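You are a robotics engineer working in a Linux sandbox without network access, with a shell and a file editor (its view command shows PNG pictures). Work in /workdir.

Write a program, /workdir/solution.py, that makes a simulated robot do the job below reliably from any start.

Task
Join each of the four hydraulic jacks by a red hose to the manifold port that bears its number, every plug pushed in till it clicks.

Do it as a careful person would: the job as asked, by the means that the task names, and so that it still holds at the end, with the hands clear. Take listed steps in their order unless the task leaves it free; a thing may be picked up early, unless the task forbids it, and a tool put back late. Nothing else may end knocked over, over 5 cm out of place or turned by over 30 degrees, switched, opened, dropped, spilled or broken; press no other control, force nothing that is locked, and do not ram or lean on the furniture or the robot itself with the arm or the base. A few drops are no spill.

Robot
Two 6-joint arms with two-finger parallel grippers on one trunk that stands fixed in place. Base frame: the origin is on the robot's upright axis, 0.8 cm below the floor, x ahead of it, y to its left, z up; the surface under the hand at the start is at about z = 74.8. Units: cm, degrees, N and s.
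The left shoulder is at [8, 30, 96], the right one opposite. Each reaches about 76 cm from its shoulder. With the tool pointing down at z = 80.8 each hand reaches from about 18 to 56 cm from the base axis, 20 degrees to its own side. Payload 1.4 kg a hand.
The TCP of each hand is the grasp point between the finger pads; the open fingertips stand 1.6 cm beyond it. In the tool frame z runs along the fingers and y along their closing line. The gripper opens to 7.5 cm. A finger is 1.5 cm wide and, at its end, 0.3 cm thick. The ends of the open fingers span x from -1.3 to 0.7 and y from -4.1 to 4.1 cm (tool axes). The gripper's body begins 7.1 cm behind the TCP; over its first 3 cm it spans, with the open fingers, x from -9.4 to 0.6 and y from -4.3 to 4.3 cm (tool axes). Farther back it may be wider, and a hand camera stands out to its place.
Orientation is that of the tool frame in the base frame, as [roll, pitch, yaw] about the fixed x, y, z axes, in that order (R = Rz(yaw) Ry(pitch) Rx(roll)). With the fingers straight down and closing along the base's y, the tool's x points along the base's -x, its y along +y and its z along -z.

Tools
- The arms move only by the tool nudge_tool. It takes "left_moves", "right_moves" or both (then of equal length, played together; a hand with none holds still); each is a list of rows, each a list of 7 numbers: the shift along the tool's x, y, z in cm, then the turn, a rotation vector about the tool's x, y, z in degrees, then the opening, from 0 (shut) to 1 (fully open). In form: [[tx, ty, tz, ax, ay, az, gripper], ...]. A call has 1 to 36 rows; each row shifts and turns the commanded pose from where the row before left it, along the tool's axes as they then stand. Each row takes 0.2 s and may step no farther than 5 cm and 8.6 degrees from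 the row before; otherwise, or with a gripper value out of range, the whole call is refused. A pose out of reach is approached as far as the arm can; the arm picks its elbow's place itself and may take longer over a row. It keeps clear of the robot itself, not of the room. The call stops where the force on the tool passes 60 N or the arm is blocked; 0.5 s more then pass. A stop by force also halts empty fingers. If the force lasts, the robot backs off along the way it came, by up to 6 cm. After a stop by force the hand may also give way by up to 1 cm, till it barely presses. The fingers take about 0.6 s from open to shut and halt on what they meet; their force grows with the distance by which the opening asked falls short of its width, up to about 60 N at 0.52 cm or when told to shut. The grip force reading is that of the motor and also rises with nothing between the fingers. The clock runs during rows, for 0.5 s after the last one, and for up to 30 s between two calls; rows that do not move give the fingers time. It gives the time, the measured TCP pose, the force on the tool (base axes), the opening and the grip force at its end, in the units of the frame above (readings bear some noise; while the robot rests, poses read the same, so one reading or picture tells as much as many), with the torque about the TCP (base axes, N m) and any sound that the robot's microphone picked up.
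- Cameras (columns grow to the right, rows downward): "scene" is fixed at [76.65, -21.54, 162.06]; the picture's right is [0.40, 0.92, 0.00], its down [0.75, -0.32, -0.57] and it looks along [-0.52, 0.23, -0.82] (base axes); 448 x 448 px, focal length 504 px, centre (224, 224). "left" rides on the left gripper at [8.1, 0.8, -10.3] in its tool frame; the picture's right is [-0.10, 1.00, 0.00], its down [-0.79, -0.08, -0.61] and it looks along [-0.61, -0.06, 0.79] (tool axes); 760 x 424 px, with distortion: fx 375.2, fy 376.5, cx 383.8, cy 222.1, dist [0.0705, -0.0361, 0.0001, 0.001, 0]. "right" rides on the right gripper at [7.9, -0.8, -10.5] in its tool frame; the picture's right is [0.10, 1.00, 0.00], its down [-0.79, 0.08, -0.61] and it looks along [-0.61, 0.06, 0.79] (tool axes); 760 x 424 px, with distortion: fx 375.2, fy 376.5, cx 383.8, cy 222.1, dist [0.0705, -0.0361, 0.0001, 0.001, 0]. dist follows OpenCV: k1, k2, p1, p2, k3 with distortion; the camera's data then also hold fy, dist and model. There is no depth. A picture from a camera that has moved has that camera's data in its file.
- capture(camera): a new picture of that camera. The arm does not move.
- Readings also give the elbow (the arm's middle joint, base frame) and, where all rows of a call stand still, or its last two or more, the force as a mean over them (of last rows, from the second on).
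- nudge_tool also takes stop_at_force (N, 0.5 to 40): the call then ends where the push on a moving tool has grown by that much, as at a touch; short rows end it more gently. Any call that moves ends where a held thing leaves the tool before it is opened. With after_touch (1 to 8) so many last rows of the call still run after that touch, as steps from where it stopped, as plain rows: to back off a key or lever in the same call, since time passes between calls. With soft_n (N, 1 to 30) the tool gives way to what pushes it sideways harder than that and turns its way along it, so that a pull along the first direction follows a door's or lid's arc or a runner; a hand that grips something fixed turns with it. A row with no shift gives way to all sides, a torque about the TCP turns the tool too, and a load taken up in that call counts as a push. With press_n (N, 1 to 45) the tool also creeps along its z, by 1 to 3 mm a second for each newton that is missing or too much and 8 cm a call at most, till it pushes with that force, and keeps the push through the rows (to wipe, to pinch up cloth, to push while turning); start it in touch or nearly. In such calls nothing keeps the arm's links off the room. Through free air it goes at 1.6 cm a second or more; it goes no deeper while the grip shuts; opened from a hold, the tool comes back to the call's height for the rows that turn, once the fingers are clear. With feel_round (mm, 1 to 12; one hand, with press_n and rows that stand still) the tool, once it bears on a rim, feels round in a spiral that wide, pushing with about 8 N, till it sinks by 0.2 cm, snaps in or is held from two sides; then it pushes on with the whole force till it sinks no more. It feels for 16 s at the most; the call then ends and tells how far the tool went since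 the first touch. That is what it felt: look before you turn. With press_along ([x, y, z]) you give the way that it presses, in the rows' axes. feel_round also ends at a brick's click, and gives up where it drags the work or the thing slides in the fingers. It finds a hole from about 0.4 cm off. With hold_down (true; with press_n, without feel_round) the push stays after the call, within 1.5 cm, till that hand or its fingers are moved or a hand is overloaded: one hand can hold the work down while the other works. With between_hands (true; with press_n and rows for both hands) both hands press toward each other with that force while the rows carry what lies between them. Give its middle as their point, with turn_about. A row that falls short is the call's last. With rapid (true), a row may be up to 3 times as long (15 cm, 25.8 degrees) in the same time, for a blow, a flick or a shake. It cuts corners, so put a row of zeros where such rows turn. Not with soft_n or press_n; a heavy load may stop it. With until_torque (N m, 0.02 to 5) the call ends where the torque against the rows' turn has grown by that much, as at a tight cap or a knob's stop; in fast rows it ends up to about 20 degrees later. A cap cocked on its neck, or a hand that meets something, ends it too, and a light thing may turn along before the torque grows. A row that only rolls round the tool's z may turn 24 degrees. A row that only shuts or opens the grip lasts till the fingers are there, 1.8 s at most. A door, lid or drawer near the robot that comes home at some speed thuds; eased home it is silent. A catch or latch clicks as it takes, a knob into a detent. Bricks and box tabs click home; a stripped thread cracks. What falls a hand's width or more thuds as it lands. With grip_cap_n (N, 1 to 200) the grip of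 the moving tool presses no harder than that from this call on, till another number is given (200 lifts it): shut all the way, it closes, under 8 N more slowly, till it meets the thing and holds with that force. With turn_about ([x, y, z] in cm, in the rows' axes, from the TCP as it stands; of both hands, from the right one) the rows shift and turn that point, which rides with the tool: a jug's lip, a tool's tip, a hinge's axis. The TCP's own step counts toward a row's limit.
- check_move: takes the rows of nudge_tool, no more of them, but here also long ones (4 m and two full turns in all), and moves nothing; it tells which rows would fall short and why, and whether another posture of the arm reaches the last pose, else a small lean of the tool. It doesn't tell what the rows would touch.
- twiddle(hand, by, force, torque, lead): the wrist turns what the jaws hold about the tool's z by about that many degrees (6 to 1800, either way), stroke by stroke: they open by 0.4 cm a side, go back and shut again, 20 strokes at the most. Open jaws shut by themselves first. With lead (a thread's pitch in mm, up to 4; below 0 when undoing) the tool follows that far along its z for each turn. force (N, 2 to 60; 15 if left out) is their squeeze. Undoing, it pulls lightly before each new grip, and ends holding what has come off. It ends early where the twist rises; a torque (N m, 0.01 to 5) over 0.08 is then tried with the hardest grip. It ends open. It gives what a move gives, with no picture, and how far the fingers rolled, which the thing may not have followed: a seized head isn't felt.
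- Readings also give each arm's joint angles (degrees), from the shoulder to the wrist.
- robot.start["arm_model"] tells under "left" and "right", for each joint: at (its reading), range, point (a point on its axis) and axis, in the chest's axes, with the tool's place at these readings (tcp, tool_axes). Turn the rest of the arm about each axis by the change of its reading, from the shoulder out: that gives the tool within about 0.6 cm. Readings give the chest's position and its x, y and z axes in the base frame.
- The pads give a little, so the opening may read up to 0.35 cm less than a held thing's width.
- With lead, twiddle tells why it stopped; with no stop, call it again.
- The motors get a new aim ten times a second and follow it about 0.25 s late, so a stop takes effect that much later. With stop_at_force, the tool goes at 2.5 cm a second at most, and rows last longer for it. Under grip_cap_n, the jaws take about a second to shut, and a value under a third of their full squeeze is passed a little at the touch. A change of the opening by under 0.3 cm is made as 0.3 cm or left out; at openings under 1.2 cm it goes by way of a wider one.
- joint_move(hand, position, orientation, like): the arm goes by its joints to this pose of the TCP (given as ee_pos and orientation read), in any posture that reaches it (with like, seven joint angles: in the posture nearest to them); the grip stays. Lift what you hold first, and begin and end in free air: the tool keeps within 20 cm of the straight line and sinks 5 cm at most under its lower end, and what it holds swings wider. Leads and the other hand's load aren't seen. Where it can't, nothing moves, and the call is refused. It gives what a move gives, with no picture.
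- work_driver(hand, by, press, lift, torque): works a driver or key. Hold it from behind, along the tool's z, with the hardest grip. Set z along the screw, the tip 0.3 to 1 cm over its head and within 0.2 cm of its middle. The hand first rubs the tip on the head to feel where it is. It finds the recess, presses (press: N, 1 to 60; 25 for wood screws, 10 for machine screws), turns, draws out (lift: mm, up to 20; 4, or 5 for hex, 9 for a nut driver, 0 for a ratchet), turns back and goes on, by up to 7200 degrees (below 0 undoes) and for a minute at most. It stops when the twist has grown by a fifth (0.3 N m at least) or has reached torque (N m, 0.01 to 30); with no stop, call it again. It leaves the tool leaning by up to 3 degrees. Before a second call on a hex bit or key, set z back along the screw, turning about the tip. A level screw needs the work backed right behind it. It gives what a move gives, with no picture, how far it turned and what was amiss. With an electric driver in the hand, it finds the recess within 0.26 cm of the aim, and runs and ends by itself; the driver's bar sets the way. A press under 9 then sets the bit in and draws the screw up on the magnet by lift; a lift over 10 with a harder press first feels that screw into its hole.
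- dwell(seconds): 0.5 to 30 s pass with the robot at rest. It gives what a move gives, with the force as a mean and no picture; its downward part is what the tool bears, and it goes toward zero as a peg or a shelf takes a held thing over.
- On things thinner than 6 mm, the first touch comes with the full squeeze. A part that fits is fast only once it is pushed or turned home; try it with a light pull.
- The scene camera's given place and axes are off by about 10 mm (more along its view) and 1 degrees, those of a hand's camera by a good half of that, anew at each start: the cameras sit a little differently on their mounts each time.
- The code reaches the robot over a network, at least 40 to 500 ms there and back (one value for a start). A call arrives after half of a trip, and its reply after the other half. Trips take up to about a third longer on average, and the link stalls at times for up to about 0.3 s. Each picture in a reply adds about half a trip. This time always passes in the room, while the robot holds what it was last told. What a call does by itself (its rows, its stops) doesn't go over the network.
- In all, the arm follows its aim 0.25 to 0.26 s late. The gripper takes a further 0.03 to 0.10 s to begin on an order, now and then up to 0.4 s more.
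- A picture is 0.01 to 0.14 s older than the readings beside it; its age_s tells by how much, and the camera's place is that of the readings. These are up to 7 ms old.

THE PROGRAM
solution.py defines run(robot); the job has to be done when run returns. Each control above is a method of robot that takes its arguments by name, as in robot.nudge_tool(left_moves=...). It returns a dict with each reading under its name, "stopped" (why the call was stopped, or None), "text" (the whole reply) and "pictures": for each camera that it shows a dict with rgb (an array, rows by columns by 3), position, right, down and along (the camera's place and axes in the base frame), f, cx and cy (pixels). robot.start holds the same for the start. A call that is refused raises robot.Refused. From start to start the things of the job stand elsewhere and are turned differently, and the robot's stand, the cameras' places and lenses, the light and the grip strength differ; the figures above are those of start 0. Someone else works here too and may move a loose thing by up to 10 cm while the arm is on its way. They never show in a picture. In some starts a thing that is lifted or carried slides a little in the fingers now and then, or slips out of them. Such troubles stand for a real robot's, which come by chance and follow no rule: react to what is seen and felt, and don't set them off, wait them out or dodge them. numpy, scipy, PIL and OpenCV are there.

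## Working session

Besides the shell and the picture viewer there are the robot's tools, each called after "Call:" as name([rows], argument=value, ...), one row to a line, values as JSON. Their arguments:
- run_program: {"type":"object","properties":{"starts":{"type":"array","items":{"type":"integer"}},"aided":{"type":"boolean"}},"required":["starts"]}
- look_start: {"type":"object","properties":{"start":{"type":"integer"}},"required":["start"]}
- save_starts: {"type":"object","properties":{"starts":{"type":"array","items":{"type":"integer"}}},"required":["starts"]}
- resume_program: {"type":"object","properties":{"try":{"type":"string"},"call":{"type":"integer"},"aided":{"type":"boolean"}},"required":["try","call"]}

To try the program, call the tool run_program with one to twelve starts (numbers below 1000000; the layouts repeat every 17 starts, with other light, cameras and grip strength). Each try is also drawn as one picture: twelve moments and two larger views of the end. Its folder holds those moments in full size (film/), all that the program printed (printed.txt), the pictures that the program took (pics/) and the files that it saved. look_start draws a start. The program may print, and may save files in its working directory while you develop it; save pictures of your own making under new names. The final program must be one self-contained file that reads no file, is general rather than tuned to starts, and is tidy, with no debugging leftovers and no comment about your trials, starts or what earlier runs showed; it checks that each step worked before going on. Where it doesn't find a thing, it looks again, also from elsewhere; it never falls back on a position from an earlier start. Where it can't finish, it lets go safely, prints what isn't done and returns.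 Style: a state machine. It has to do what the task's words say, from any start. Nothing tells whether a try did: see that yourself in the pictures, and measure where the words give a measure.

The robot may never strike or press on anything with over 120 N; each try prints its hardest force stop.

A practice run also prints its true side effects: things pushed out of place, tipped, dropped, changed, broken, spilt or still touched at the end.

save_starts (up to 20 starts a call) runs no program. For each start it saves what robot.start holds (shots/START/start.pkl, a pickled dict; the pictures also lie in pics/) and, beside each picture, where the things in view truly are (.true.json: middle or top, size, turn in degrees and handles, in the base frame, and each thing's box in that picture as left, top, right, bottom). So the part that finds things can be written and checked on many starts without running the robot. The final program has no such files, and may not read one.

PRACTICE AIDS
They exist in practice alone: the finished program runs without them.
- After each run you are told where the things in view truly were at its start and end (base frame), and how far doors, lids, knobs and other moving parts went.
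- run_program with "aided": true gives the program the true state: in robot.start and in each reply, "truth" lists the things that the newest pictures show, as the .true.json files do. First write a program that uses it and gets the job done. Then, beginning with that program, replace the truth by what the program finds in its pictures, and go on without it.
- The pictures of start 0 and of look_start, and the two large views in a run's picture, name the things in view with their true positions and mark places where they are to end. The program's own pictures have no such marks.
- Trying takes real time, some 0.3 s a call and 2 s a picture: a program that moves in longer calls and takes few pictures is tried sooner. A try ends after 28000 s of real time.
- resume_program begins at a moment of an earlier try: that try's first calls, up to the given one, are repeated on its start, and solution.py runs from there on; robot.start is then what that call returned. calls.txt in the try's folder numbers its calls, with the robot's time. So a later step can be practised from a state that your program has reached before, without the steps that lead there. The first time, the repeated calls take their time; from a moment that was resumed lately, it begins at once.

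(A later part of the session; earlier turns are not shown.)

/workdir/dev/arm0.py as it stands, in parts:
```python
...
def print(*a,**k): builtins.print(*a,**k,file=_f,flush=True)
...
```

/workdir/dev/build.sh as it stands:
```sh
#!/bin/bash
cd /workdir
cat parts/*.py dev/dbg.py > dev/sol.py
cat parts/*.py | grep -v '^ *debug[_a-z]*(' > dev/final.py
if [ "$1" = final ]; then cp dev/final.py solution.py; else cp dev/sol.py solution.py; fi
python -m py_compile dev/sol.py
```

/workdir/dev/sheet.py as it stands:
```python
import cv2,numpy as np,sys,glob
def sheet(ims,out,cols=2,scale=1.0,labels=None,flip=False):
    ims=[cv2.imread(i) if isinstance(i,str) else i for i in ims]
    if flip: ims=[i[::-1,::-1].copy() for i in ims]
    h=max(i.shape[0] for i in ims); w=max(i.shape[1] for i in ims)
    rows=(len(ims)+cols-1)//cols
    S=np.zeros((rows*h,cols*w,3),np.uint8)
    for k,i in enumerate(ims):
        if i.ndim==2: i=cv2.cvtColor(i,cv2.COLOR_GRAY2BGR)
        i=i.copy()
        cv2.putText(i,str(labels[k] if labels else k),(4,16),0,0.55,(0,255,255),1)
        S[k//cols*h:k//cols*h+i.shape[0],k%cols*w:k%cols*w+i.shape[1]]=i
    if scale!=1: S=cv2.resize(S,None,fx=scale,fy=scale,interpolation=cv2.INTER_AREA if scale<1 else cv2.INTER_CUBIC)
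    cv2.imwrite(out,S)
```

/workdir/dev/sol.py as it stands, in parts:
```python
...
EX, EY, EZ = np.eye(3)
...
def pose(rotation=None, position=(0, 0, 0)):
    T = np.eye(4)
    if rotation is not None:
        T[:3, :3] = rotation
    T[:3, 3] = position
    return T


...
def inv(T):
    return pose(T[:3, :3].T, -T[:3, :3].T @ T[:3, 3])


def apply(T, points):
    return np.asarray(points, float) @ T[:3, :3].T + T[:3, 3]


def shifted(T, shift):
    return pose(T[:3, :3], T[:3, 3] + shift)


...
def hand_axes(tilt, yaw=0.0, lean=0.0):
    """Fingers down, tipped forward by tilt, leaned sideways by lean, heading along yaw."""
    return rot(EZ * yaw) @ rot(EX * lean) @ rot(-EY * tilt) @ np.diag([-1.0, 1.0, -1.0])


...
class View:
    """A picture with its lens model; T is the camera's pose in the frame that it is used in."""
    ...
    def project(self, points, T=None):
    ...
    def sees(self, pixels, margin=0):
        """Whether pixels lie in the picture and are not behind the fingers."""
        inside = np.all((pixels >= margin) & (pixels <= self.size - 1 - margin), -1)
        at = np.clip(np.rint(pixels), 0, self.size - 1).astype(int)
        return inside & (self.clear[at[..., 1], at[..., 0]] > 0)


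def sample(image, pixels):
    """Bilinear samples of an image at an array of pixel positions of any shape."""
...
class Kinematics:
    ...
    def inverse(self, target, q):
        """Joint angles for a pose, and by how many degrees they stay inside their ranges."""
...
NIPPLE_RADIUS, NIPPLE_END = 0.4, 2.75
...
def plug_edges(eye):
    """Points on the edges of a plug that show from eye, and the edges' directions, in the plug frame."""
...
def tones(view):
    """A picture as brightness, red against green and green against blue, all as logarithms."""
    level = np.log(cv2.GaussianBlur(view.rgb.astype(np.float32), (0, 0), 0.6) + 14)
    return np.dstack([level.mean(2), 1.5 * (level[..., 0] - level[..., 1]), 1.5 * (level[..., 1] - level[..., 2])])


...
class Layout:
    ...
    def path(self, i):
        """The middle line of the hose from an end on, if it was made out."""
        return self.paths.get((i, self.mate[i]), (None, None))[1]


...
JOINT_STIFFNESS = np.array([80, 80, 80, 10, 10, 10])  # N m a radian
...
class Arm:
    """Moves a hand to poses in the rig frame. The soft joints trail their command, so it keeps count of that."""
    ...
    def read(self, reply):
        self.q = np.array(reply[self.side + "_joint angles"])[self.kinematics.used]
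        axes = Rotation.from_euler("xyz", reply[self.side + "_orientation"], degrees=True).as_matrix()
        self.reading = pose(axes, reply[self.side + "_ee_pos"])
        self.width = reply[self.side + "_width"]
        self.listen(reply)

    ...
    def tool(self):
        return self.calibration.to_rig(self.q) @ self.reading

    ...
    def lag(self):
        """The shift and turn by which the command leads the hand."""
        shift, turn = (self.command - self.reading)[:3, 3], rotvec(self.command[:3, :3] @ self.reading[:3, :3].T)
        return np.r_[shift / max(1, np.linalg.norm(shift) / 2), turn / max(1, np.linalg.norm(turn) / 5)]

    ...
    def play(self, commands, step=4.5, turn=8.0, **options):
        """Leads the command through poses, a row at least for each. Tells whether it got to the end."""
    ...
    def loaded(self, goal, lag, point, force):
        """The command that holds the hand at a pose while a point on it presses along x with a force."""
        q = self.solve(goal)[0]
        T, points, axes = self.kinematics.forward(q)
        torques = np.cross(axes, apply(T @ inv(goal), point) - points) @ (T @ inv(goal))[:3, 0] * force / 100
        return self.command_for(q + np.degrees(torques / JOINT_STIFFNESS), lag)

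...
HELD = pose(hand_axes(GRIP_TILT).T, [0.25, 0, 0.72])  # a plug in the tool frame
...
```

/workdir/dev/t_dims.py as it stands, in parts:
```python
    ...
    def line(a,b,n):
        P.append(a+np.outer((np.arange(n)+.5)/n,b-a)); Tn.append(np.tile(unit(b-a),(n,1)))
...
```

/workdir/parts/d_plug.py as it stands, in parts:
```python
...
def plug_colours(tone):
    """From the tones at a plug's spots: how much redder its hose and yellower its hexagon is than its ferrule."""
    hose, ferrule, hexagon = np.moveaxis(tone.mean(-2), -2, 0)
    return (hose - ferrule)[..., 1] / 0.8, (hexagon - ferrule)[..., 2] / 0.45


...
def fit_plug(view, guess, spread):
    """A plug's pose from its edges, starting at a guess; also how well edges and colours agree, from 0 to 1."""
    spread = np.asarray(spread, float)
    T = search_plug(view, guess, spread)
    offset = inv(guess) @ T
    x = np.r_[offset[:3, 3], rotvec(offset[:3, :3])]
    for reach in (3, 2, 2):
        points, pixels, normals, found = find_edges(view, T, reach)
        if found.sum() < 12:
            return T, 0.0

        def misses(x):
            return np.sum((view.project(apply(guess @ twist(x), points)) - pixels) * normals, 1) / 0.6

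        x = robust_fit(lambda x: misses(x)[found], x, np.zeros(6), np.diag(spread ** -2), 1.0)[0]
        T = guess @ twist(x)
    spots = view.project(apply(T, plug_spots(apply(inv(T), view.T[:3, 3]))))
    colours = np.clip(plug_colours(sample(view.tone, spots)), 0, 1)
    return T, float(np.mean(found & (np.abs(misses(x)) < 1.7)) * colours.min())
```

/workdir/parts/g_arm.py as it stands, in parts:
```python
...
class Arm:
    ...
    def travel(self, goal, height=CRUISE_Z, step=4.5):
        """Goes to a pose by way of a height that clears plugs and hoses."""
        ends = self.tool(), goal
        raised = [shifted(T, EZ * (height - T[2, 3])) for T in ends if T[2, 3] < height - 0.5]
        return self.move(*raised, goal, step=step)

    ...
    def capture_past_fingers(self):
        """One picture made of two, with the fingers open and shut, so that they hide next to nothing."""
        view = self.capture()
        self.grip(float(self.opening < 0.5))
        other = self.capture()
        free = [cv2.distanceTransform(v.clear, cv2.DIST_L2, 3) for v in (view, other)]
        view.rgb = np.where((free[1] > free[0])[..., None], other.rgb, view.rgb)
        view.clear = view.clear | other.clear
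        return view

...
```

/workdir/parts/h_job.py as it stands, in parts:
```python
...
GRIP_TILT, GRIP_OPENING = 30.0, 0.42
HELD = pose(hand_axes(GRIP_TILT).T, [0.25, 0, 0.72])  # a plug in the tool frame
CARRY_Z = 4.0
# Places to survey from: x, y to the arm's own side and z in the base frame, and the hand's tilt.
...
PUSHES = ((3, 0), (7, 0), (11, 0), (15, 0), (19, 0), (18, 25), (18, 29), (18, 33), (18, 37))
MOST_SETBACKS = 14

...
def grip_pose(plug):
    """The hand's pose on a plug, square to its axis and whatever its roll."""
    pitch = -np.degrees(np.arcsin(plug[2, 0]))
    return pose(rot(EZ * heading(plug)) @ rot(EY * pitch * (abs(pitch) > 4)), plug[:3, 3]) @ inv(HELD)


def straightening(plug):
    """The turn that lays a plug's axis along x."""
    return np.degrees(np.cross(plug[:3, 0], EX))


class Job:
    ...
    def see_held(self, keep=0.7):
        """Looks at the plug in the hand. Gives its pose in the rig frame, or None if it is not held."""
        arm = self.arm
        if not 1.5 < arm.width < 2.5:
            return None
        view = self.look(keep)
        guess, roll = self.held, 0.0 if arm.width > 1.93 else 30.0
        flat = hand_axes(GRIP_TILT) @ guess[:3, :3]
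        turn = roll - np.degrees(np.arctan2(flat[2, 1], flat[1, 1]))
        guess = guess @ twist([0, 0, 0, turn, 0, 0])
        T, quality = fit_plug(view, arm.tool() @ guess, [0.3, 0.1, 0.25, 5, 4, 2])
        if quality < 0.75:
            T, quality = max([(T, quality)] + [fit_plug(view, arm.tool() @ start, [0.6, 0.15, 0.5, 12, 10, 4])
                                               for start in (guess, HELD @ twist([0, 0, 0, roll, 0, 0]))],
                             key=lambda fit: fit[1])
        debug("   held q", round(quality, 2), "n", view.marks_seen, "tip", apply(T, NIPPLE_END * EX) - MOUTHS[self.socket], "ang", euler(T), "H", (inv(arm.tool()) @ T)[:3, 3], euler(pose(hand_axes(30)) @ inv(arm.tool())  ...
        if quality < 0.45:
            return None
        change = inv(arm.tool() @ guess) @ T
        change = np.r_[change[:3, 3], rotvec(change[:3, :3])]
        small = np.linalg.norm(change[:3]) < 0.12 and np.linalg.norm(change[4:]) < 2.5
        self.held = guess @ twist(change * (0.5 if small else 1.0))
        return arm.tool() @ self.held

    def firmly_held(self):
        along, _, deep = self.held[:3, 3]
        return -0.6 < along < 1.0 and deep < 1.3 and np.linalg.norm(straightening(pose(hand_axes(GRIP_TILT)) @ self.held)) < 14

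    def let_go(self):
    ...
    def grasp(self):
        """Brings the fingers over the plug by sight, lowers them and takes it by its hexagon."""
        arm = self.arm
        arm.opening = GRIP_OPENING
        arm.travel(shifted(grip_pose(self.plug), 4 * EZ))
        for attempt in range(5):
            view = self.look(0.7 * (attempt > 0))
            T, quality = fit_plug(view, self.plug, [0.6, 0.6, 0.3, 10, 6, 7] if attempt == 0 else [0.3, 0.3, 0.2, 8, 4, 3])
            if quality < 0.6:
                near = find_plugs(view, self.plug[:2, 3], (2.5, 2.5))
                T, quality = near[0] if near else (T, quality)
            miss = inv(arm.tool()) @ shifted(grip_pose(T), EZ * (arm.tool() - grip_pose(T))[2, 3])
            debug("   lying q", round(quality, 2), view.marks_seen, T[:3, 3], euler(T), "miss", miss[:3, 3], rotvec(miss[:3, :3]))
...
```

Call:
run_program(starts=[0])

```text
start 0: the program ran to its end; ended at 323 s after 329 calls; force stops 0; side effects: none; picture: runs/012_start0/film.png
truly, at the start (base frame, cm): red hydraulic hose middle [30.1, 24.3, 75.4]; hose plug middle [42.0, 24.1, 75.8], turned -74.0 degrees; hose plug middle [40.6, 29.7, 75.8], turned -80.0 degrees; red hydraulic hose middle [34.3, 7.8, 75.4]; hose plug middle [45.2, 3.1, 75.8], turned -99.0 degrees; hose plug middle [46.2, 10.1, 75.8], turned -93.0 degrees; red hydraulic hose middle [28.7, -2.9, 75.5]; hose plug middle [39.4, -0.5, 76.0], turned 112.0 degrees; hose plug middle [39.9, -3.7, 75.8], turned 78.0 degrees; red hydraulic hose middle [29.6, -12.9, 75.9]; hose plug middle [40.6, -13.9, 76.0], turned -105.0 degrees; hose plug middle [38.7, -21.2, 75.8], turned -132.0 degrees; top plate middle [40.5, 41.0, 75.9], turned -88.0 degrees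; gear wheel middle [24.8, 46.0, 75.5], turned -68.0 degrees; candle holder middle [33.5, 56.3, 76.0], turned -88.0 degrees
truly, at the end (base frame, cm): red hydraulic hose middle [30.1, 24.3, 75.4]; hose plug middle [42.0, 24.1, 75.8], turned -74.0 degrees; hose plug middle [40.6, 29.7, 75.8], turned -80.0 degrees; red hydraulic hose middle [29.2, 10.1, 75.4]; hose plug middle [41.1, 8.0, 75.8], turned -86.0 degrees; hose plug middle [40.2, 14.0, 75.8], turned -88.0 degrees; red hydraulic hose middle [28.7, -2.9, 75.5]; hose plug middle [39.4, -0.5, 76.0], turned 112.0 degrees; hose plug middle [39.9, -3.7, 75.8], turned 78.0 degrees; red hydraulic hose middle [29.6, -12.9, 75.9]; hose plug middle [40.6, -13.9, 76.0], turned -105.0 degrees; hose plug middle [38.7, -21.2, 75.8], turned -132.0 degrees; gear wheel middle [24.8, 46.0, 75.5], turned -68.0 degrees; top plate middle [40.5, 41.0, 75.9], turned -88.0 degrees; candle holder middle [33.5, 56.3, 76.0], turned -88.0 degrees
73 SETBACK the plug did not click
107 SETBACK the plug did not click
124 SETBACK the plug did not click
151 SETBACK the plug did not click
184 SETBACK the plug did not click
202 SETBACK the plug did not click
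238 SETBACK the plug had to be laid down
248 SETBACK the plug is no longer where it was
259 SETBACK the plug is no longer where it was
268 SETBACK the plug is no longer where it was
279 SETBACK the plug is no longer where it was
289 SETBACK the plug is no longer where it was
299 SETBACK the plug is no longer where it was
310 SETBACK the plug is no longer where it was
320 SETBACK the plug is no longer where it was
Not done: the plug is no longer where it was
 views 132 real 461
```

```bash
cd /workdir; cut -c1-200 runs/012_start0/log.txt | head -100; tail -22 runs/012_start0/log.txt | cut -c1-200
```

```text
    0 c0 v-1 == locate left None
   13 c13 v3 calib [16, 5, 9, 9] [-50.7    0.45 -79.41   0.01  -0.01  -1.81  -0.    -0.46   0.07  -3.44  -0.13  -2.27  -0.08  -0.07  -0.38  -0.37   0.09  -0.04]
   27 c26 v7 calib [16, 5, 6, 7] [-48.91   0.32 -79.1    0.03  -0.05  -2.43  -0.01   0.46   0.24   0.83   1.71  -0.81   0.44   0.84   0.76  -0.22  -0.05  -0.06]
   27 c26 v7 partners [1 0 7 6] [2 3 4 5]
   27 c26 v7 == survey left None
   31 c30 v8 survey left 6 8 of 8 surplus 0 [31, 31, 31, 59, 31, 58, 59, 58] {0: 1, 2: 4, 3: 6, 5: 7, 1: 0, 4: 2, 6: 3, 7: 5}
   31 c30 v8 == choose left None
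   31 c30 v8 chose 7 [-3.98  1.59 -3.85] -10 for 2 left [(-6, 7, 2, 'l'), (-6, 5, 1, 'l'), (-5, 1, 5, 'r'), (-3, 1, 5, 'l')]
   31 c30 v8 == grasp left 2
   37 c32 v9    lying q 0.98 2 [-3.84  1.93 -3.92] [ -0.27   0.21 -10.49] miss [-0.47  0.47  0.27] [ 0.02 -0.17  0.46]
   38 c34 v10    lying q 0.98 3 [-3.78  1.93 -3.92] [ -0.39   0.13 -10.72] miss [-0.04 -0.14  0.02] [ 0.45  0.12 -0.  ]
   41 c36 v10    down [ 0.02 -0.07  0.18]
   44 c39 v11    held q 1.0 n 2 tip [-1.72 -5.11 -2.06] ang [  0.14   1.85 -10.61] H [ 0.44 -0.01  0.8 ] [-0.38  0.97  0.01] w 2.09
   44 c39 v11 == carry left 2
   46 c41 v12    held q 0.96 n 6 tip [-2.78 -0.51  3.01] ang [-1.47 -1.22 -0.8 ] H [0.53 0.   0.62] [-0.83 -0.52 -0.18] w 2.09
   46 c41 v12 == align left 2
   48 c43 v13    held q 0.91 n 6 tip [-1.86  0.14  0.28] ang [-0.63 -0.92  0.54] H [0.5  0.01 0.64] [-0.55 -1.08  0.09] w 2.09
   49 c45 v14    held q 0.91 n 6 tip [-0.76 -0.07  0.03] ang [-0.56 -0.26  0.42] H [0.49 0.01 0.67] [-0.33 -0.89  0.2 ] w 2.09
   50 c47 v15    held q 0.91 n 6 tip [-0.61 -0.12 -0.02] ang [-0.34 -0.14 -0.02] H [0.48 0.   0.68] [-0.33 -0.95  0.14] w 2.09
   52 c49 v16    held q 0.91 n 6 tip [-0.44  0.07  0.  ] ang [-0.45  0.15 -0.18] H [ 0.5  -0.    0.67] [-0.59 -0.86 -0.17] w 2.09
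   52 c49 v16 == push left 2
   53 c50 v16   push 3 0 steady True click 0
   53 c51 v17    held q 0.92 n 7 tip [ 0.52 -0.03  0.04] ang [-0.97 -0.35 -0.13] H [ 0.5  -0.02  0.68] [-1.1  -0.65 -0.36] w 2.09
   54 c52 v17   push 7 0 steady True click 0
   54 c53 v18    held q 0.96 n 7 tip [0.99 0.02 0.08] ang [-0.21 -0.94  0.69] H [0.51 0.01 0.64] [-0.32 -1.05  0.16] w 2.09
   56 c54 v18   push 11 0 steady True click 0
   56 c55 v19    held q 0.98 n 7 tip [1.06 0.02 0.04] ang [ 0.12 -0.17  0.57] H [0.52 0.01 0.65] [-0.42 -0.61  0.13] w 2.09
   57 c56 v19   push 15 0 steady True click 0
   57 c57 v20    held q 1.0 n 7 tip [1.05 0.03 0.07] ang [ 0.29 -0.35  0.72] H [0.52 0.01 0.63] [-0.26 -0.85  0.28] w 2.09
   58 c58 v20   push 19 0 steady True click 0
   58 c59 v21    held q 1.0 n 7 tip [1.06 0.03 0.07] ang [ 0.23 -0.56  0.74] H [0.51 0.01 0.64] [-0.31 -1.06  0.32] w 2.09
   61 c61 v21   push 18 25 steady True click 0
   61 c62 v22    held q 1.0 n 7 tip [1.04 0.04 0.07] ang [0.84 0.2  0.74] H [0.51 0.01 0.63] [-0.1  -0.98  0.38] w 2.09
   63 c64 v22    !! left ['stopped in row 4 (left hand): the arm was blocked (hand on something outside); the commanded pose is now the measured one'] F [-1.4, 0.9, -2.7]
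   63 c64 v22   push 18 29 steady False click 0
   63 c65 v23    held q 0.98 n 7 tip [1.01 0.03 0.07] ang [-0.24  1.31  1.03] H [0.52 0.01 0.63] [-0.22 -0.94  0.35] w 2.09
   67 c67 v23    !! left ['stopped in row 4 (left hand): the arm was blocked (hand on something outside); the commanded pose is now the measured one'] F [-0.8, -1.4, -4.7]
   67 c67 v23   push 18 33 steady False click 0
   67 c68 v24    held q 0.98 n 7 tip [1.04 0.03 0.08] ang [-1.29 -0.1   0.25] H [0.52 0.01 0.63] [-0.33 -0.98  0.24] w 2.09
   70 c70 v24    !! left ['stopped in row 4 (left hand): the arm was blocked (hand on something outside); the commanded pose is now the measured one'] F [-3.5, 1.5, -1.6]
   70 c70 v24   push 18 37 steady False click 0
   70 c71 v25    held q 0.98 n 7 tip [1.01 0.03 0.08] ang [-1.76  0.08  0.07] H [0.52 0.01 0.63] [-0.15 -0.94  0.3 ] w 2.09
   73 c74 v26    held q 0.96 n 7 tip [1.   0.02 0.11] ang [-1.84 -3.45  0.29] H [0.51 0.01 0.62] [ 0.01 -0.01  0.17] w 2.09
   73 c74 v26 SETBACK the plug did not click
   73 c74 v26 == align left 2
   75 c76 v27    held q 0.94 n 7 tip [0.92 0.02 0.09] ang [-1.98 -2.93  1.92] H [0.52 0.01 0.62] [-0.49  1.22  0.05] w 2.09
   76 c78 v28    held q 0.94 n 7 tip [0.89 0.03 0.09] ang [-1.56 -2.96  1.71] H [0.52 0.01 0.61] [-0.46  1.26  0.1 ] w 2.09
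   77 c80 v29    held q 0.91 n 7 tip [ 0.73 -0.01  0.06] ang [-1.2  -2.49  0.87] H [ 0.51 -0.    0.63] [-1.23  1.36 -0.25] w 2.09
   79 c82 v30    held q 0.89 n 7 tip [ 0.54 -0.02  0.06] ang [-1.11 -1.68  0.51] H [ 0.52 -0.01  0.62] [-1.32  1.53 -0.33] w 2.09
   80 c84 v31    held q 0.96 n 6 tip [-0.77  0.34 -0.33] ang [ 0.16  0.28 -0.54] H [ 0.51 -0.01  0.63] [-1.27  1.24 -0.53] w 2.09
   81 c86 v32    held q 0.89 n 6 tip [-1.25  0.41  0.04] ang [ 0.56  1.6  -0.39] H [0.5  0.   0.64] [-0.88  1.37 -0.04] w 2.09
   83 c88 v33    held q 0.91 n 7 tip [-0.49 -0.28  0.45] ang [-1.78  0.59 -0.27] H [ 0.49 -0.01  0.68] [-1.49  1.76 -0.2 ] w 2.09
   84 c90 v34    held q 0.96 n 7 tip [-0.26 -0.27  0.21] ang [-1.24 -0.61  0.33] H [0.5  0.01 0.64] [-0.65  1.12  0.26] w 2.09
   85 c92 v35    held q 0.98 n 7 tip [-0.24 -0.01 -0.02] ang [-1.09 -0.37 -0.22] H [ 0.49 -0.    0.66] [-0.92  1.19 -0.09] w 2.09
   85 c92 v35 == push left 2
   86 c93 v35   push 3 0 steady True click 0
   86 c94 v36    held q 0.89 n 7 tip [ 0.4  -0.02  0.06] ang [-1.08 -0.52 -0.1 ] H [ 0.51 -0.01  0.63] [-1.39  1.41 -0.36] w 2.09
   88 c95 v36   push 7 0 steady True click 0
   88 c96 v37    held q 0.91 n 7 tip [ 0.45 -0.01  0.06] ang [-1.04 -0.5   0.12] H [ 0.51 -0.01  0.64] [-1.25  1.48 -0.29] w 2.09
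   89 c97 v37   push 11 0 steady True click 0
   89 c98 v38    held q 0.91 n 7 tip [ 0.68 -0.02  0.07] ang [-1.46 -0.94  0.53] H [ 0.51 -0.01  0.64] [-1.37  1.33 -0.26] w 2.09
   90 c99 v38   push 15 0 steady True click 0
   90 c100 v39    held q 0.98 n 7 tip [0.98 0.05 0.07] ang [-0.37 -1.17  1.42] H [0.52 0.02 0.62] [-0.18  1.34  0.39] w 2.09
   92 c101 v39   push 19 0 steady True click 0
   92 c102 v40    held q 0.98 n 7 tip [1.01 0.04 0.08] ang [-0.29 -1.31  1.14] H [0.53 0.02 0.6 ] [-0.2   1.3   0.33] w 2.09
   94 c104 v40   push 18 25 steady True click 0
   94 c105 v41    held q 0.98 n 7 tip [1.1  0.03 0.08] ang [-0.6  -1.25  0.61] H [0.52 0.01 0.61] [-0.54  1.24  0.21] w 2.09
   97 c107 v41   push 18 29 steady True click 0
   97 c108 v42    held q 0.96 n 7 tip [1.11 0.03 0.08] ang [-0.56 -1.26  0.66] H [0.52 0.01 0.61] [-0.54  1.25  0.34] w 2.09
  100 c110 v42    !! left ['stopped in row 4 (left hand): the arm was blocked (hand on something outside); the commanded pose is now the measured one'] F [-1.8, 1.7, -4.6]
  100 c110 v42   push 18 33 steady False click 0
  100 c111 v43    held q 0.96 n 7 tip [1.09 0.03 0.06] ang [-1.35  0.48  0.74] H [0.51 0.01 0.63] [-0.37  1.25  0.26] w 2.09
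  103 c113 v43    !! left ['stopped in row 5 (left hand): the arm was blocked (hand on something outside); the commanded pose is now the measured one'] F [-2.7, 1.6, -3.5]
  103 c113 v43   push 18 37 steady False click 0
  103 c114 v44    held q 0.96 n 7 tip [1.09 0.03 0.06] ang [-3.17 -0.23  1.2 ] H [0.51 0.01 0.62] [-0.43  1.73  0.16] w 2.09
  107 c117 v45    held q 0.94 n 6 tip [1.03 0.08 0.12] ang [-3.56 -2.44  3.23] H [0.51 0.03 0.59] [-0.29  2.22  0.61] w 2.09
  107 c117 v45 SETBACK the plug did not click
  107 c117 v45 == align left 2
  108 c119 v46    held q 0.96 n 6 tip [1.02 0.07 0.11] ang [-2.86 -2.15  3.1 ] H [0.51 0.03 0.58] [-0.72  3.45  0.64] w 2.09
  109 c121 v47    held q 0.94 n 7 tip [ 0.52 -0.02  0.05] ang [-1.56 -1.67  0.43] H [ 0.5  -0.01  0.62] [-2.13  3.94 -0.35] w 2.09
  111 c123 v48    held q 0.96 n 6 tip [-1.96  0.4  -0.84] ang [ 1.31  3.33 -0.8 ] H [ 0.44 -0.    0.69] [-1.7   3.59 -0.05] w 2.09
  112 c125 v49    held q 0.87 n 6 tip [-0.65 -0.29  1.01] ang [-2.07 -0.37 -0.55] H [0.5  0.01 0.6 ] [-1.75  3.31  0.01] w 2.09
  114 c127 v50    held q 0.98 n 7 tip [-0.4   0.01  0.41] ang [-2.08  0.49 -0.11] H [ 0.48 -0.    0.65] [-1.95  4.02 -0.11] w 2.09
  115 c129 v51    held q 0.87 n 7 tip [-0.27  0.05  0.02] ang [-2.38  0.66 -0.14] H [ 0.46 -0.01  0.68] [-2.31  4.1  -0.3 ] w 2.09
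  116 c131 v52    held q 0.96 n 7 tip [-0.11  0.18  0.09] ang [-1.79  0.08  0.56] H [0.48 0.   0.66] [-1.96  4.04  0.07] w 2.09
  117 c133 v53    held q 0.96 n 7 tip [-0.26  0.09 -0.08] ang [-1.8  -0.21  0.55] H [ 0.46 -0.    0.68] [-1.9   3.88  0.06] w 2.09
  119 c135 v54    held q 0.94 n 7 tip [-0.31  0.05 -0.06] ang [-1.75 -0.32  0.25] H [ 0.48 -0.    0.66] [-1.9   3.77  0.04] w 2.09
  119 c135 v54 == push left 2
  120 c136 v54   push 3 0 steady True click 0
  120 c137 v55    held q 0.96 n 7 tip [-0.   -0.06  0.24] ang [-1.62 -0.26 -0.23] H [ 0.49 -0.    0.65] [-1.81  3.89 -0.01] w 2.09
  121 c138 v55   push 7 0 steady True click 0
  121 c139 v56    held q 0.89 n 7 tip [-0.   -0.05  0.23] ang [-1.42  0.02 -0.15] H [ 0.48 -0.    0.65] [-1.68  4.1   0.09] w 2.09
  124 c142 v57    held q 1.0 n 6 tip [-1.2   0.12  0.2 ] ang [-1.53 -0.21 -0.26] H [ 0.49 -0.    0.63] [-1.83  3.93 -0.09] w 2.09
  124 c142 v57 SETBACK the plug did not click
  124 c142 v57 == align left 2
  126 c144 v58    held q 0.94 n 6 tip [-1.67  0.19 -0.18] ang [-1.3   0.27  0.39] H [0.49 0.01 0.64] [-1.35  4.14  0.09] w 2.09
  127 c146 v59    held q 0.91 n 6 tip [-1.06 -0.2   0.37] ang [-2.18 -0.45 -0.05] H [ 0.47 -0.    0.67] [-1.89  4.18  0.02] w 2.09
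  128 c148 v60    held q 0.91 n 5 tip [-0.58 -0.29  0.12] ang [-2.15 -0.33 -0.17] H [0.48 0.   0.66] [-1.95  4.04  0.15] w 2.09
  130 c150 v61    held q 0.94 n 7 tip [-0.33  0.08 -0.11] ang [-1.72 -0.16  0.25] H [0.49 0.   0.64] [-1.74  3.92  0.1 ] w 2.09
  130 c150 v61 == push left 2
  289 c310 v125 SETBACK the plug is no longer where it was
  289 c310 v125 == survey left 2
  294 c314 v126 survey left 2 8 of 8 surplus 0 [83, 52, 52, 52, 52, 75, 75, 83] {0: 7, 1: 2, 3: 4, 5: 6, 7: 0, 2: 1, 4: 3, 6: 5}
  294 c314 v126 == choose left 2
  294 c314 v126 chose 5 [-8.08  6.99 -3.88] 3 for 2 left [(-6, 5, 2, 'l'), (-5, 6, 1, 'l'), (-5, 1, 5, 'r'), (-4, 2, 6, 'r')]
  294 c314 v126 == grasp left 2
  299 c316 v127    lying q 0.0 7 [-7.94  6.95 -3.75] [0.   0.68 2.36] miss [ 0.62 -0.72 -0.35] [ 0.01 -0.24  0.4 ]
  299 c316 v127 SETBACK the plug is no longer where it was
  299 c316 v127 == survey left 2
  304 c320 v128 survey left 2 8 of 8 surplus 0 [51, 51, 83, 51, 75, 51, 75, 83] {0: 1, 2: 7, 3: 5, 4: 6, 1: 0, 7: 2, 5: 3, 6: 4}
  304 c320 v128 == choose left 2
  304 c320 v128 chose 6 [-8.02  6.84 -3.88] 3 for 2 left [(-6, 6, 2, 'l'), (-5, 4, 1, 'l'), (-5, 0, 5, 'r'), (-4, 1, 6, 'r')]
  304 c320 v128 == grasp left 2
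  310 c322 v129    lying q 0.0 7 [-7.93  6.95 -3.76] [-0.11  0.6   2.19] miss [ 0.88 -0.92 -0.5 ] [ 0.34 -0.56  0.59]
  310 c322 v129 SETBACK the plug is no longer where it was
  310 c322 v129 == survey left 2
  314 c326 v130 survey left 2 8 of 8 surplus 0 [58, 83, 58, 58, 58, 83, 76, 76] {0: 2, 1: 5, 3: 4, 6: 7, 2: 0, 5: 1, 4: 3, 7: 6}
  314 c326 v130 == choose left 2
  314 c326 v130 chose 6 [-8.04  7.03 -3.86] 3 for 2 left [(-6, 6, 2, 'l'), (-5, 7, 1, 'l'), (-5, 2, 5, 'r'), (-3, 2, 5, 'l')]
  314 c326 v130 == grasp left 2
  320 c328 v131    lying q 0.07 7 [-7.93  6.94 -3.75] [-0.03  0.53  2.2 ] miss [ 0.93 -0.9  -0.52] [-0.07 -0.29  0.77]
  320 c328 v131 SETBACK the plug is no longer where it was
```

```bash
cd /workdir; cat > dev/lg.py <<'E'
import sys,pickle,glob; sys.path.insert(0,'/workdir/dev')
from sol import *
from sheet import sheet
def load(run):
    return pickle.load(open(glob.glob(f'/workdir/runs/*{run}/log.pkl')[-1],'rb'))
def getview(e):
    v=View.__new__(View); v.rgb=cv2.imdecode(e['jpg'],1); v.K=e['K']; v.dist=e['dist']; v.given=e['given']; v.T=e['T']; v.q=e['q']
    v.size=np.array(v.rgb.shape[1::-1]); v.clear=np.unpackbits(e['clear']).reshape(v.rgb.shape[:2]); v.tone=tones(v); return v
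def overlay(im,v,T,col=(0,255,0)):
    P,Tn=plug_edges(apply(inv(T),v.T[:3,3]))
    for p,t in zip(P,Tn):
        a,b=v.project(apply(T,[p-0.08*t,p+0.08*t])); cv2.line(im,tuple(np.int32(a*16)),tuple(np.int32(b*16)),col,1,cv2.LINE_AA,4)
if __name__=='__main__':
    L,Y=load(sys.argv[1]); ims=[]; idx=[int(a) for a in sys.argv[2:]]
    for i in idx:
        e=L[i]; v=getview(e); im=v.rgb[...,::-1].copy()
        if e['marks'] is not None:
            for p in e['marks'][1]: cv2.circle(im,tuple(np.int32(p)),3,(0,255,0),1)
        for y in Y:
            if i in y['views']:
                for k,(T,p) in enumerate(zip(y['ends'],y['paths'])):
                    if p is not None: cv2.polylines(im,[np.int32(v.project(p)*16)],False,(255,255,0),1,cv2.LINE_AA,4)
                    cv2.circle(im,tuple(np.int32(v.project(T[:3,3]))),3,(255,0,0),-1)
        ims.append(im)
    sheet(ims,'/workdir/v/show.png',2,1.0 if len(ims)<=4 else 0.8,labels=idx,flip=True)
E
python dev/lg.py 012_start0 9 23 126 127
```

```text
(no output)
```

View /workdir/v/show.png

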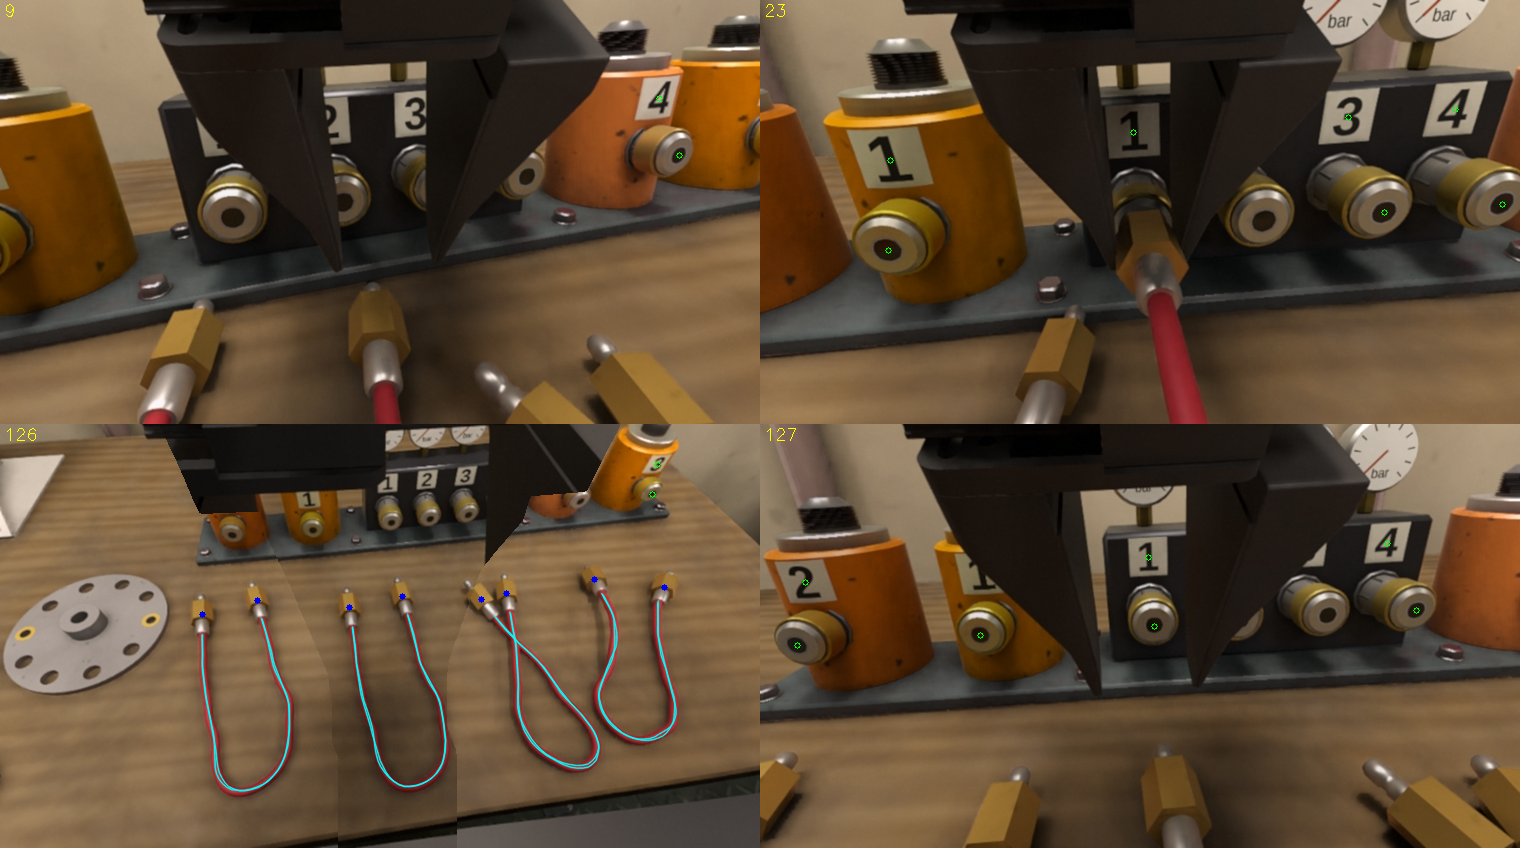

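```bash
cd /workdir; cat > dev/exp1.py <<'E'
import sys; sys.path.insert(0,'/workdir/dev')
from lg import *
import sol
def setup(robot,run,vi,start):
    st=pickle.load(open(f'/workdir/shots/{start}/start.pkl','rb'))
    class R: pass
    r=R(); r.start=st; r.nudge_tool=robot.nudge_tool; r.capture=robot.capture
    L,Y=load(run); e=L[vi]
    arm=Arm(r,e['side']); arm.read(robot.start); arm.calibration.x=e['x']; arm.calibration.cov=np.eye(24)*1e-3; arm.command=e['command']; arm.opening=0.0
    return arm
def run(robot):
    arm=setup(robot,'012_start0',16,0)
    held=pose(HELD[:3,:3],[0.5,0,0.67]); lag=arm.lag(); q0=arm.q.copy(); kept=0
    print(arm.q)
    for force in (3,7,11,15,19,22,25,28,31,34):
        tip=apply(arm.tool()@held,NIPPLE_END*EX)
        goal=pose(None,[min(tip[0]+0.3,1.4)-NIPPLE_END,6.9,0.03])@inv(held)
        c=[arm.loaded(goal,lag,tip,f) for f in [*np.arange(kept+4,force,4),force,force,force,force]]
        ok=arm.play(c); kept=force*ok
        qc=arm.kinematics.inverse(c[-1],arm.q)[0]
        print(force,ok,'tip',apply(arm.tool()@held,NIPPLE_END*EX),'F',sol.LAST['F'],'dq',arm.q-q0,'tau',np.radians(qc-arm.q)*JOINT_STIFFNESS,arm.clicks)
        if arm.clicks: break
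E
cp dev/exp1.py solution.py; sed -n 46,52p runs/012_start0/calls.txt
```

```text
46 50.4 s nudge_tool
47 50.5 s capture
48 51.7 s nudge_tool
49 51.8 s capture
50 53.0 s nudge_tool
51 53.0 s capture
52 54.2 s nudge_tool
```

Call:
resume_program(try="012_start0", call=48)

```text
start 0: the program ran to its end; ended at 67 s after 10 calls; force stops 0; side effects: hj hose a is still touched; picture: runs/013_start0/film.png
truly, at the start (base frame, cm): red hydraulic hose middle [30.1, 24.3, 75.4]; hose plug middle [42.0, 24.1, 75.8], turned -74.0 degrees; hose plug middle [40.6, 29.7, 75.8], turned -80.0 degrees; red hydraulic hose middle [34.3, 7.8, 75.4]; hose plug middle [45.2, 3.1, 75.8], turned -99.0 degrees; hose plug middle [46.2, 10.1, 75.8], turned -93.0 degrees; red hydraulic hose middle [28.7, -2.9, 75.5]; hose plug middle [39.4, -0.5, 76.0], turned 112.0 degrees; hose plug middle [39.9, -3.7, 75.8], turned 78.0 degrees; red hydraulic hose middle [29.6, -12.9, 75.9]; hose plug middle [40.6, -13.9, 76.0], turned -105.0 degrees; hose plug middle [38.7, -21.2, 75.8], turned -132.0 degrees; top plate middle [40.5, 41.0, 75.9], turned -88.0 degrees; gear wheel middle [24.8, 46.0, 75.5], turned -68.0 degrees; candle holder middle [33.5, 56.3, 76.0], turned -88.0 degrees
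truly, at the end (base frame, cm): red hydraulic hose middle [30.1, 24.3, 75.4]; hose plug middle [42.0, 24.1, 75.8], turned -74.0 degrees; hose plug middle [40.6, 29.7, 75.8], turned -80.0 degrees; red hydraulic hose middle [35.6, 9.9, 77.0]; hose plug middle [47.3, 8.1, 79.7], turned -89.0 degrees; hose plug middle [46.6, 11.5, 75.8], turned -98.0 degrees; red hydraulic hose middle [28.7, -2.9, 75.5]; hose plug middle [39.4, -0.5, 76.0], turned 112.0 degrees; hose plug middle [39.9, -3.7, 75.8], turned 78.0 degrees; red hydraulic hose middle [29.6, -12.9, 75.9]; hose plug middle [40.6, -13.9, 76.0], turned -105.0 degrees; hose plug middle [38.7, -21.2, 75.8], turned -132.0 degrees; top plate middle [40.5, 41.0, 75.9], turned -88.0 degrees; gear wheel middle [24.8, 46.0, 75.5], turned -68.0 degrees
[ 31.2  35.1 101.9  16.5 104.   31. ]
3 True tip [0.17 6.93 0.21] F [-0.6, -0.1, -1.7] dq [-0.1  0.1 -0.2 -1.1  0.7 -0.1] tau [-0.78 -0.11 -0.93 -0.63  0.23 -0.02] 0
7 True tip [1.15 7.   0.16] F [-5.1, 0.4, -2.7] dq [-0.6  1.1 -1.2 -2.2  1.1 -0.5] tau [-1.8  -0.61 -3.23 -1.15  0.47 -0.03] 0
11 True tip [1.47 7.08 0.19] F [-13.8, 1.5, 2.4] dq [-0.9  2.  -3.1 -0.4  1.1 -0.7] tau [-3.27 -0.41 -5.48 -2.1   0.75 -0.1 ] 0
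15 True tip [1.61 7.11 0.24] F [-17.7, 0.5, 1.7] dq [-1.   2.  -3.2 -0.5  1.1 -0.8] tau [-4.05 -1.06 -6.49 -2.9   1.08 -0.11] 0
19 True tip [1.71 7.18 0.31] F [-20.2, -1.3, 1.0] dq [-1.1  1.9 -3.2 -0.7  1.3 -0.7] tau [-4.83 -1.38 -7.78 -3.68  1.39 -0.12] 0
22 True tip [1.8  7.21 0.36] F [-21.8, -0.1, -0.4] dq [-1.2  1.9 -3.3 -0.7  1.3 -0.8] tau [-5.34 -1.67 -8.7  -4.23  1.62 -0.12] 0
25 True tip [1.88 7.24 0.36] F [-26.7, 1.8, -0.8] dq [-1.3  2.1 -3.6 -0.5  1.3 -0.8] tau [-5.92 -2.33 -9.17 -4.89  1.85 -0.15] 0
28 False tip [1.08 6.98 0.02] F [0.3, 0.6, -2.7] dq [-1.2  2.  -3.4  0.8 -0.4 -0.5] tau [ -6.69  -2.66 -10.43  -5.69   2.4   -0.2 ] 0
31 False tip [1.12 6.97 0.06] F [-3.3, 0.7, -2.5] dq [-1.7  2.1 -4.   1.5 -2.  -0.6] tau [ -6.75  -3.26 -10.73  -6.5    3.02  -0.14] 0
34 False tip [1.04 6.98 0.06] F [-4.6, 0.4, -2.7] dq [-1.8  2.  -4.1  1.9 -2.4 -1. ] tau [ -7.47  -3.54 -11.55  -7.15   3.34  -0.05] 0
```

```bash
cd /workdir; python - <<'E'
p='parts/h_job.py'; s=open(p).read()
s=s.replace("""HELD = pose(hand_axes(GRIP_TILT).T, [0.25, 0, 0.72])  # a plug in the tool frame
""","""LEVEL = pose(hand_axes(GRIP_TILT))  # the tool frame in a level frame at the TCP
HELD = inv(LEVEL) @ pose(None, [0.9, 0, -0.74])  # a plug in the tool frame: its hexagon stands out before the fingers
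""")
s=s.replace("""        along, _, deep = self.held[:3, 3]
        return -0.6 < along < 1.0 and deep < 1.3 and np.linalg.norm(straightening(pose(hand_axes(GRIP_TILT)) @ self.held)) < 14
""","""        plug = LEVEL @ self.held
        return 0.3 < plug[0, 3] < 1.7 and plug[2, 3] > -1.3 and np.linalg.norm(straightening(plug)) < 14
""")
s=s.replace('''"H", (inv(arm.tool()) @ T)[:3, 3]''','''"H", (LEVEL @ inv(arm.tool()) @ T)[:3, 3]''')
s=s.replace("arm.travel(shifted(grip_pose(self.plug), 4 * EZ))","arm.travel(shifted(grip_pose(self.plug), 3.5 * EZ - self.plug[:3, 0]))")
open(p,'w').write(s)
p='parts/d_plug.py'; s=open(p).read()
s=s.replace("""    colours = np.clip(plug_colours(sample(view.tone, spots)), 0, 1)
""","""    colours = np.clip(plug_colours(sample(view.tone, spots)), 0, 1)
    if not view.sees(spots[0]).all():
        colours[0] = max(colours[0], 0.8)
""")
open(p,'w').write(s)
p='parts/g_arm.py'; s=open(p).read()
s=s.replace("""        view.rgb = np.where((free[1] > free[0])[..., None], other.rgb, view.rgb)
""","""        gain = np.median(((view.rgb + 1.0) / (other.rgb + 1.0))[np.minimum(*free) > 10], 0)
        view.rgb = np.where((free[1] > free[0])[..., None], np.clip(other.rgb * gain, 0, 255).astype(np.uint8), view.rgb)
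""")
open(p,'w').write(s)
E
sed -i 's/^MOST_SETBACKS = 14/MOST_SETBACKS = 4/' parts/h_job.py; bash dev/build.sh
```

```text
(no output)
```

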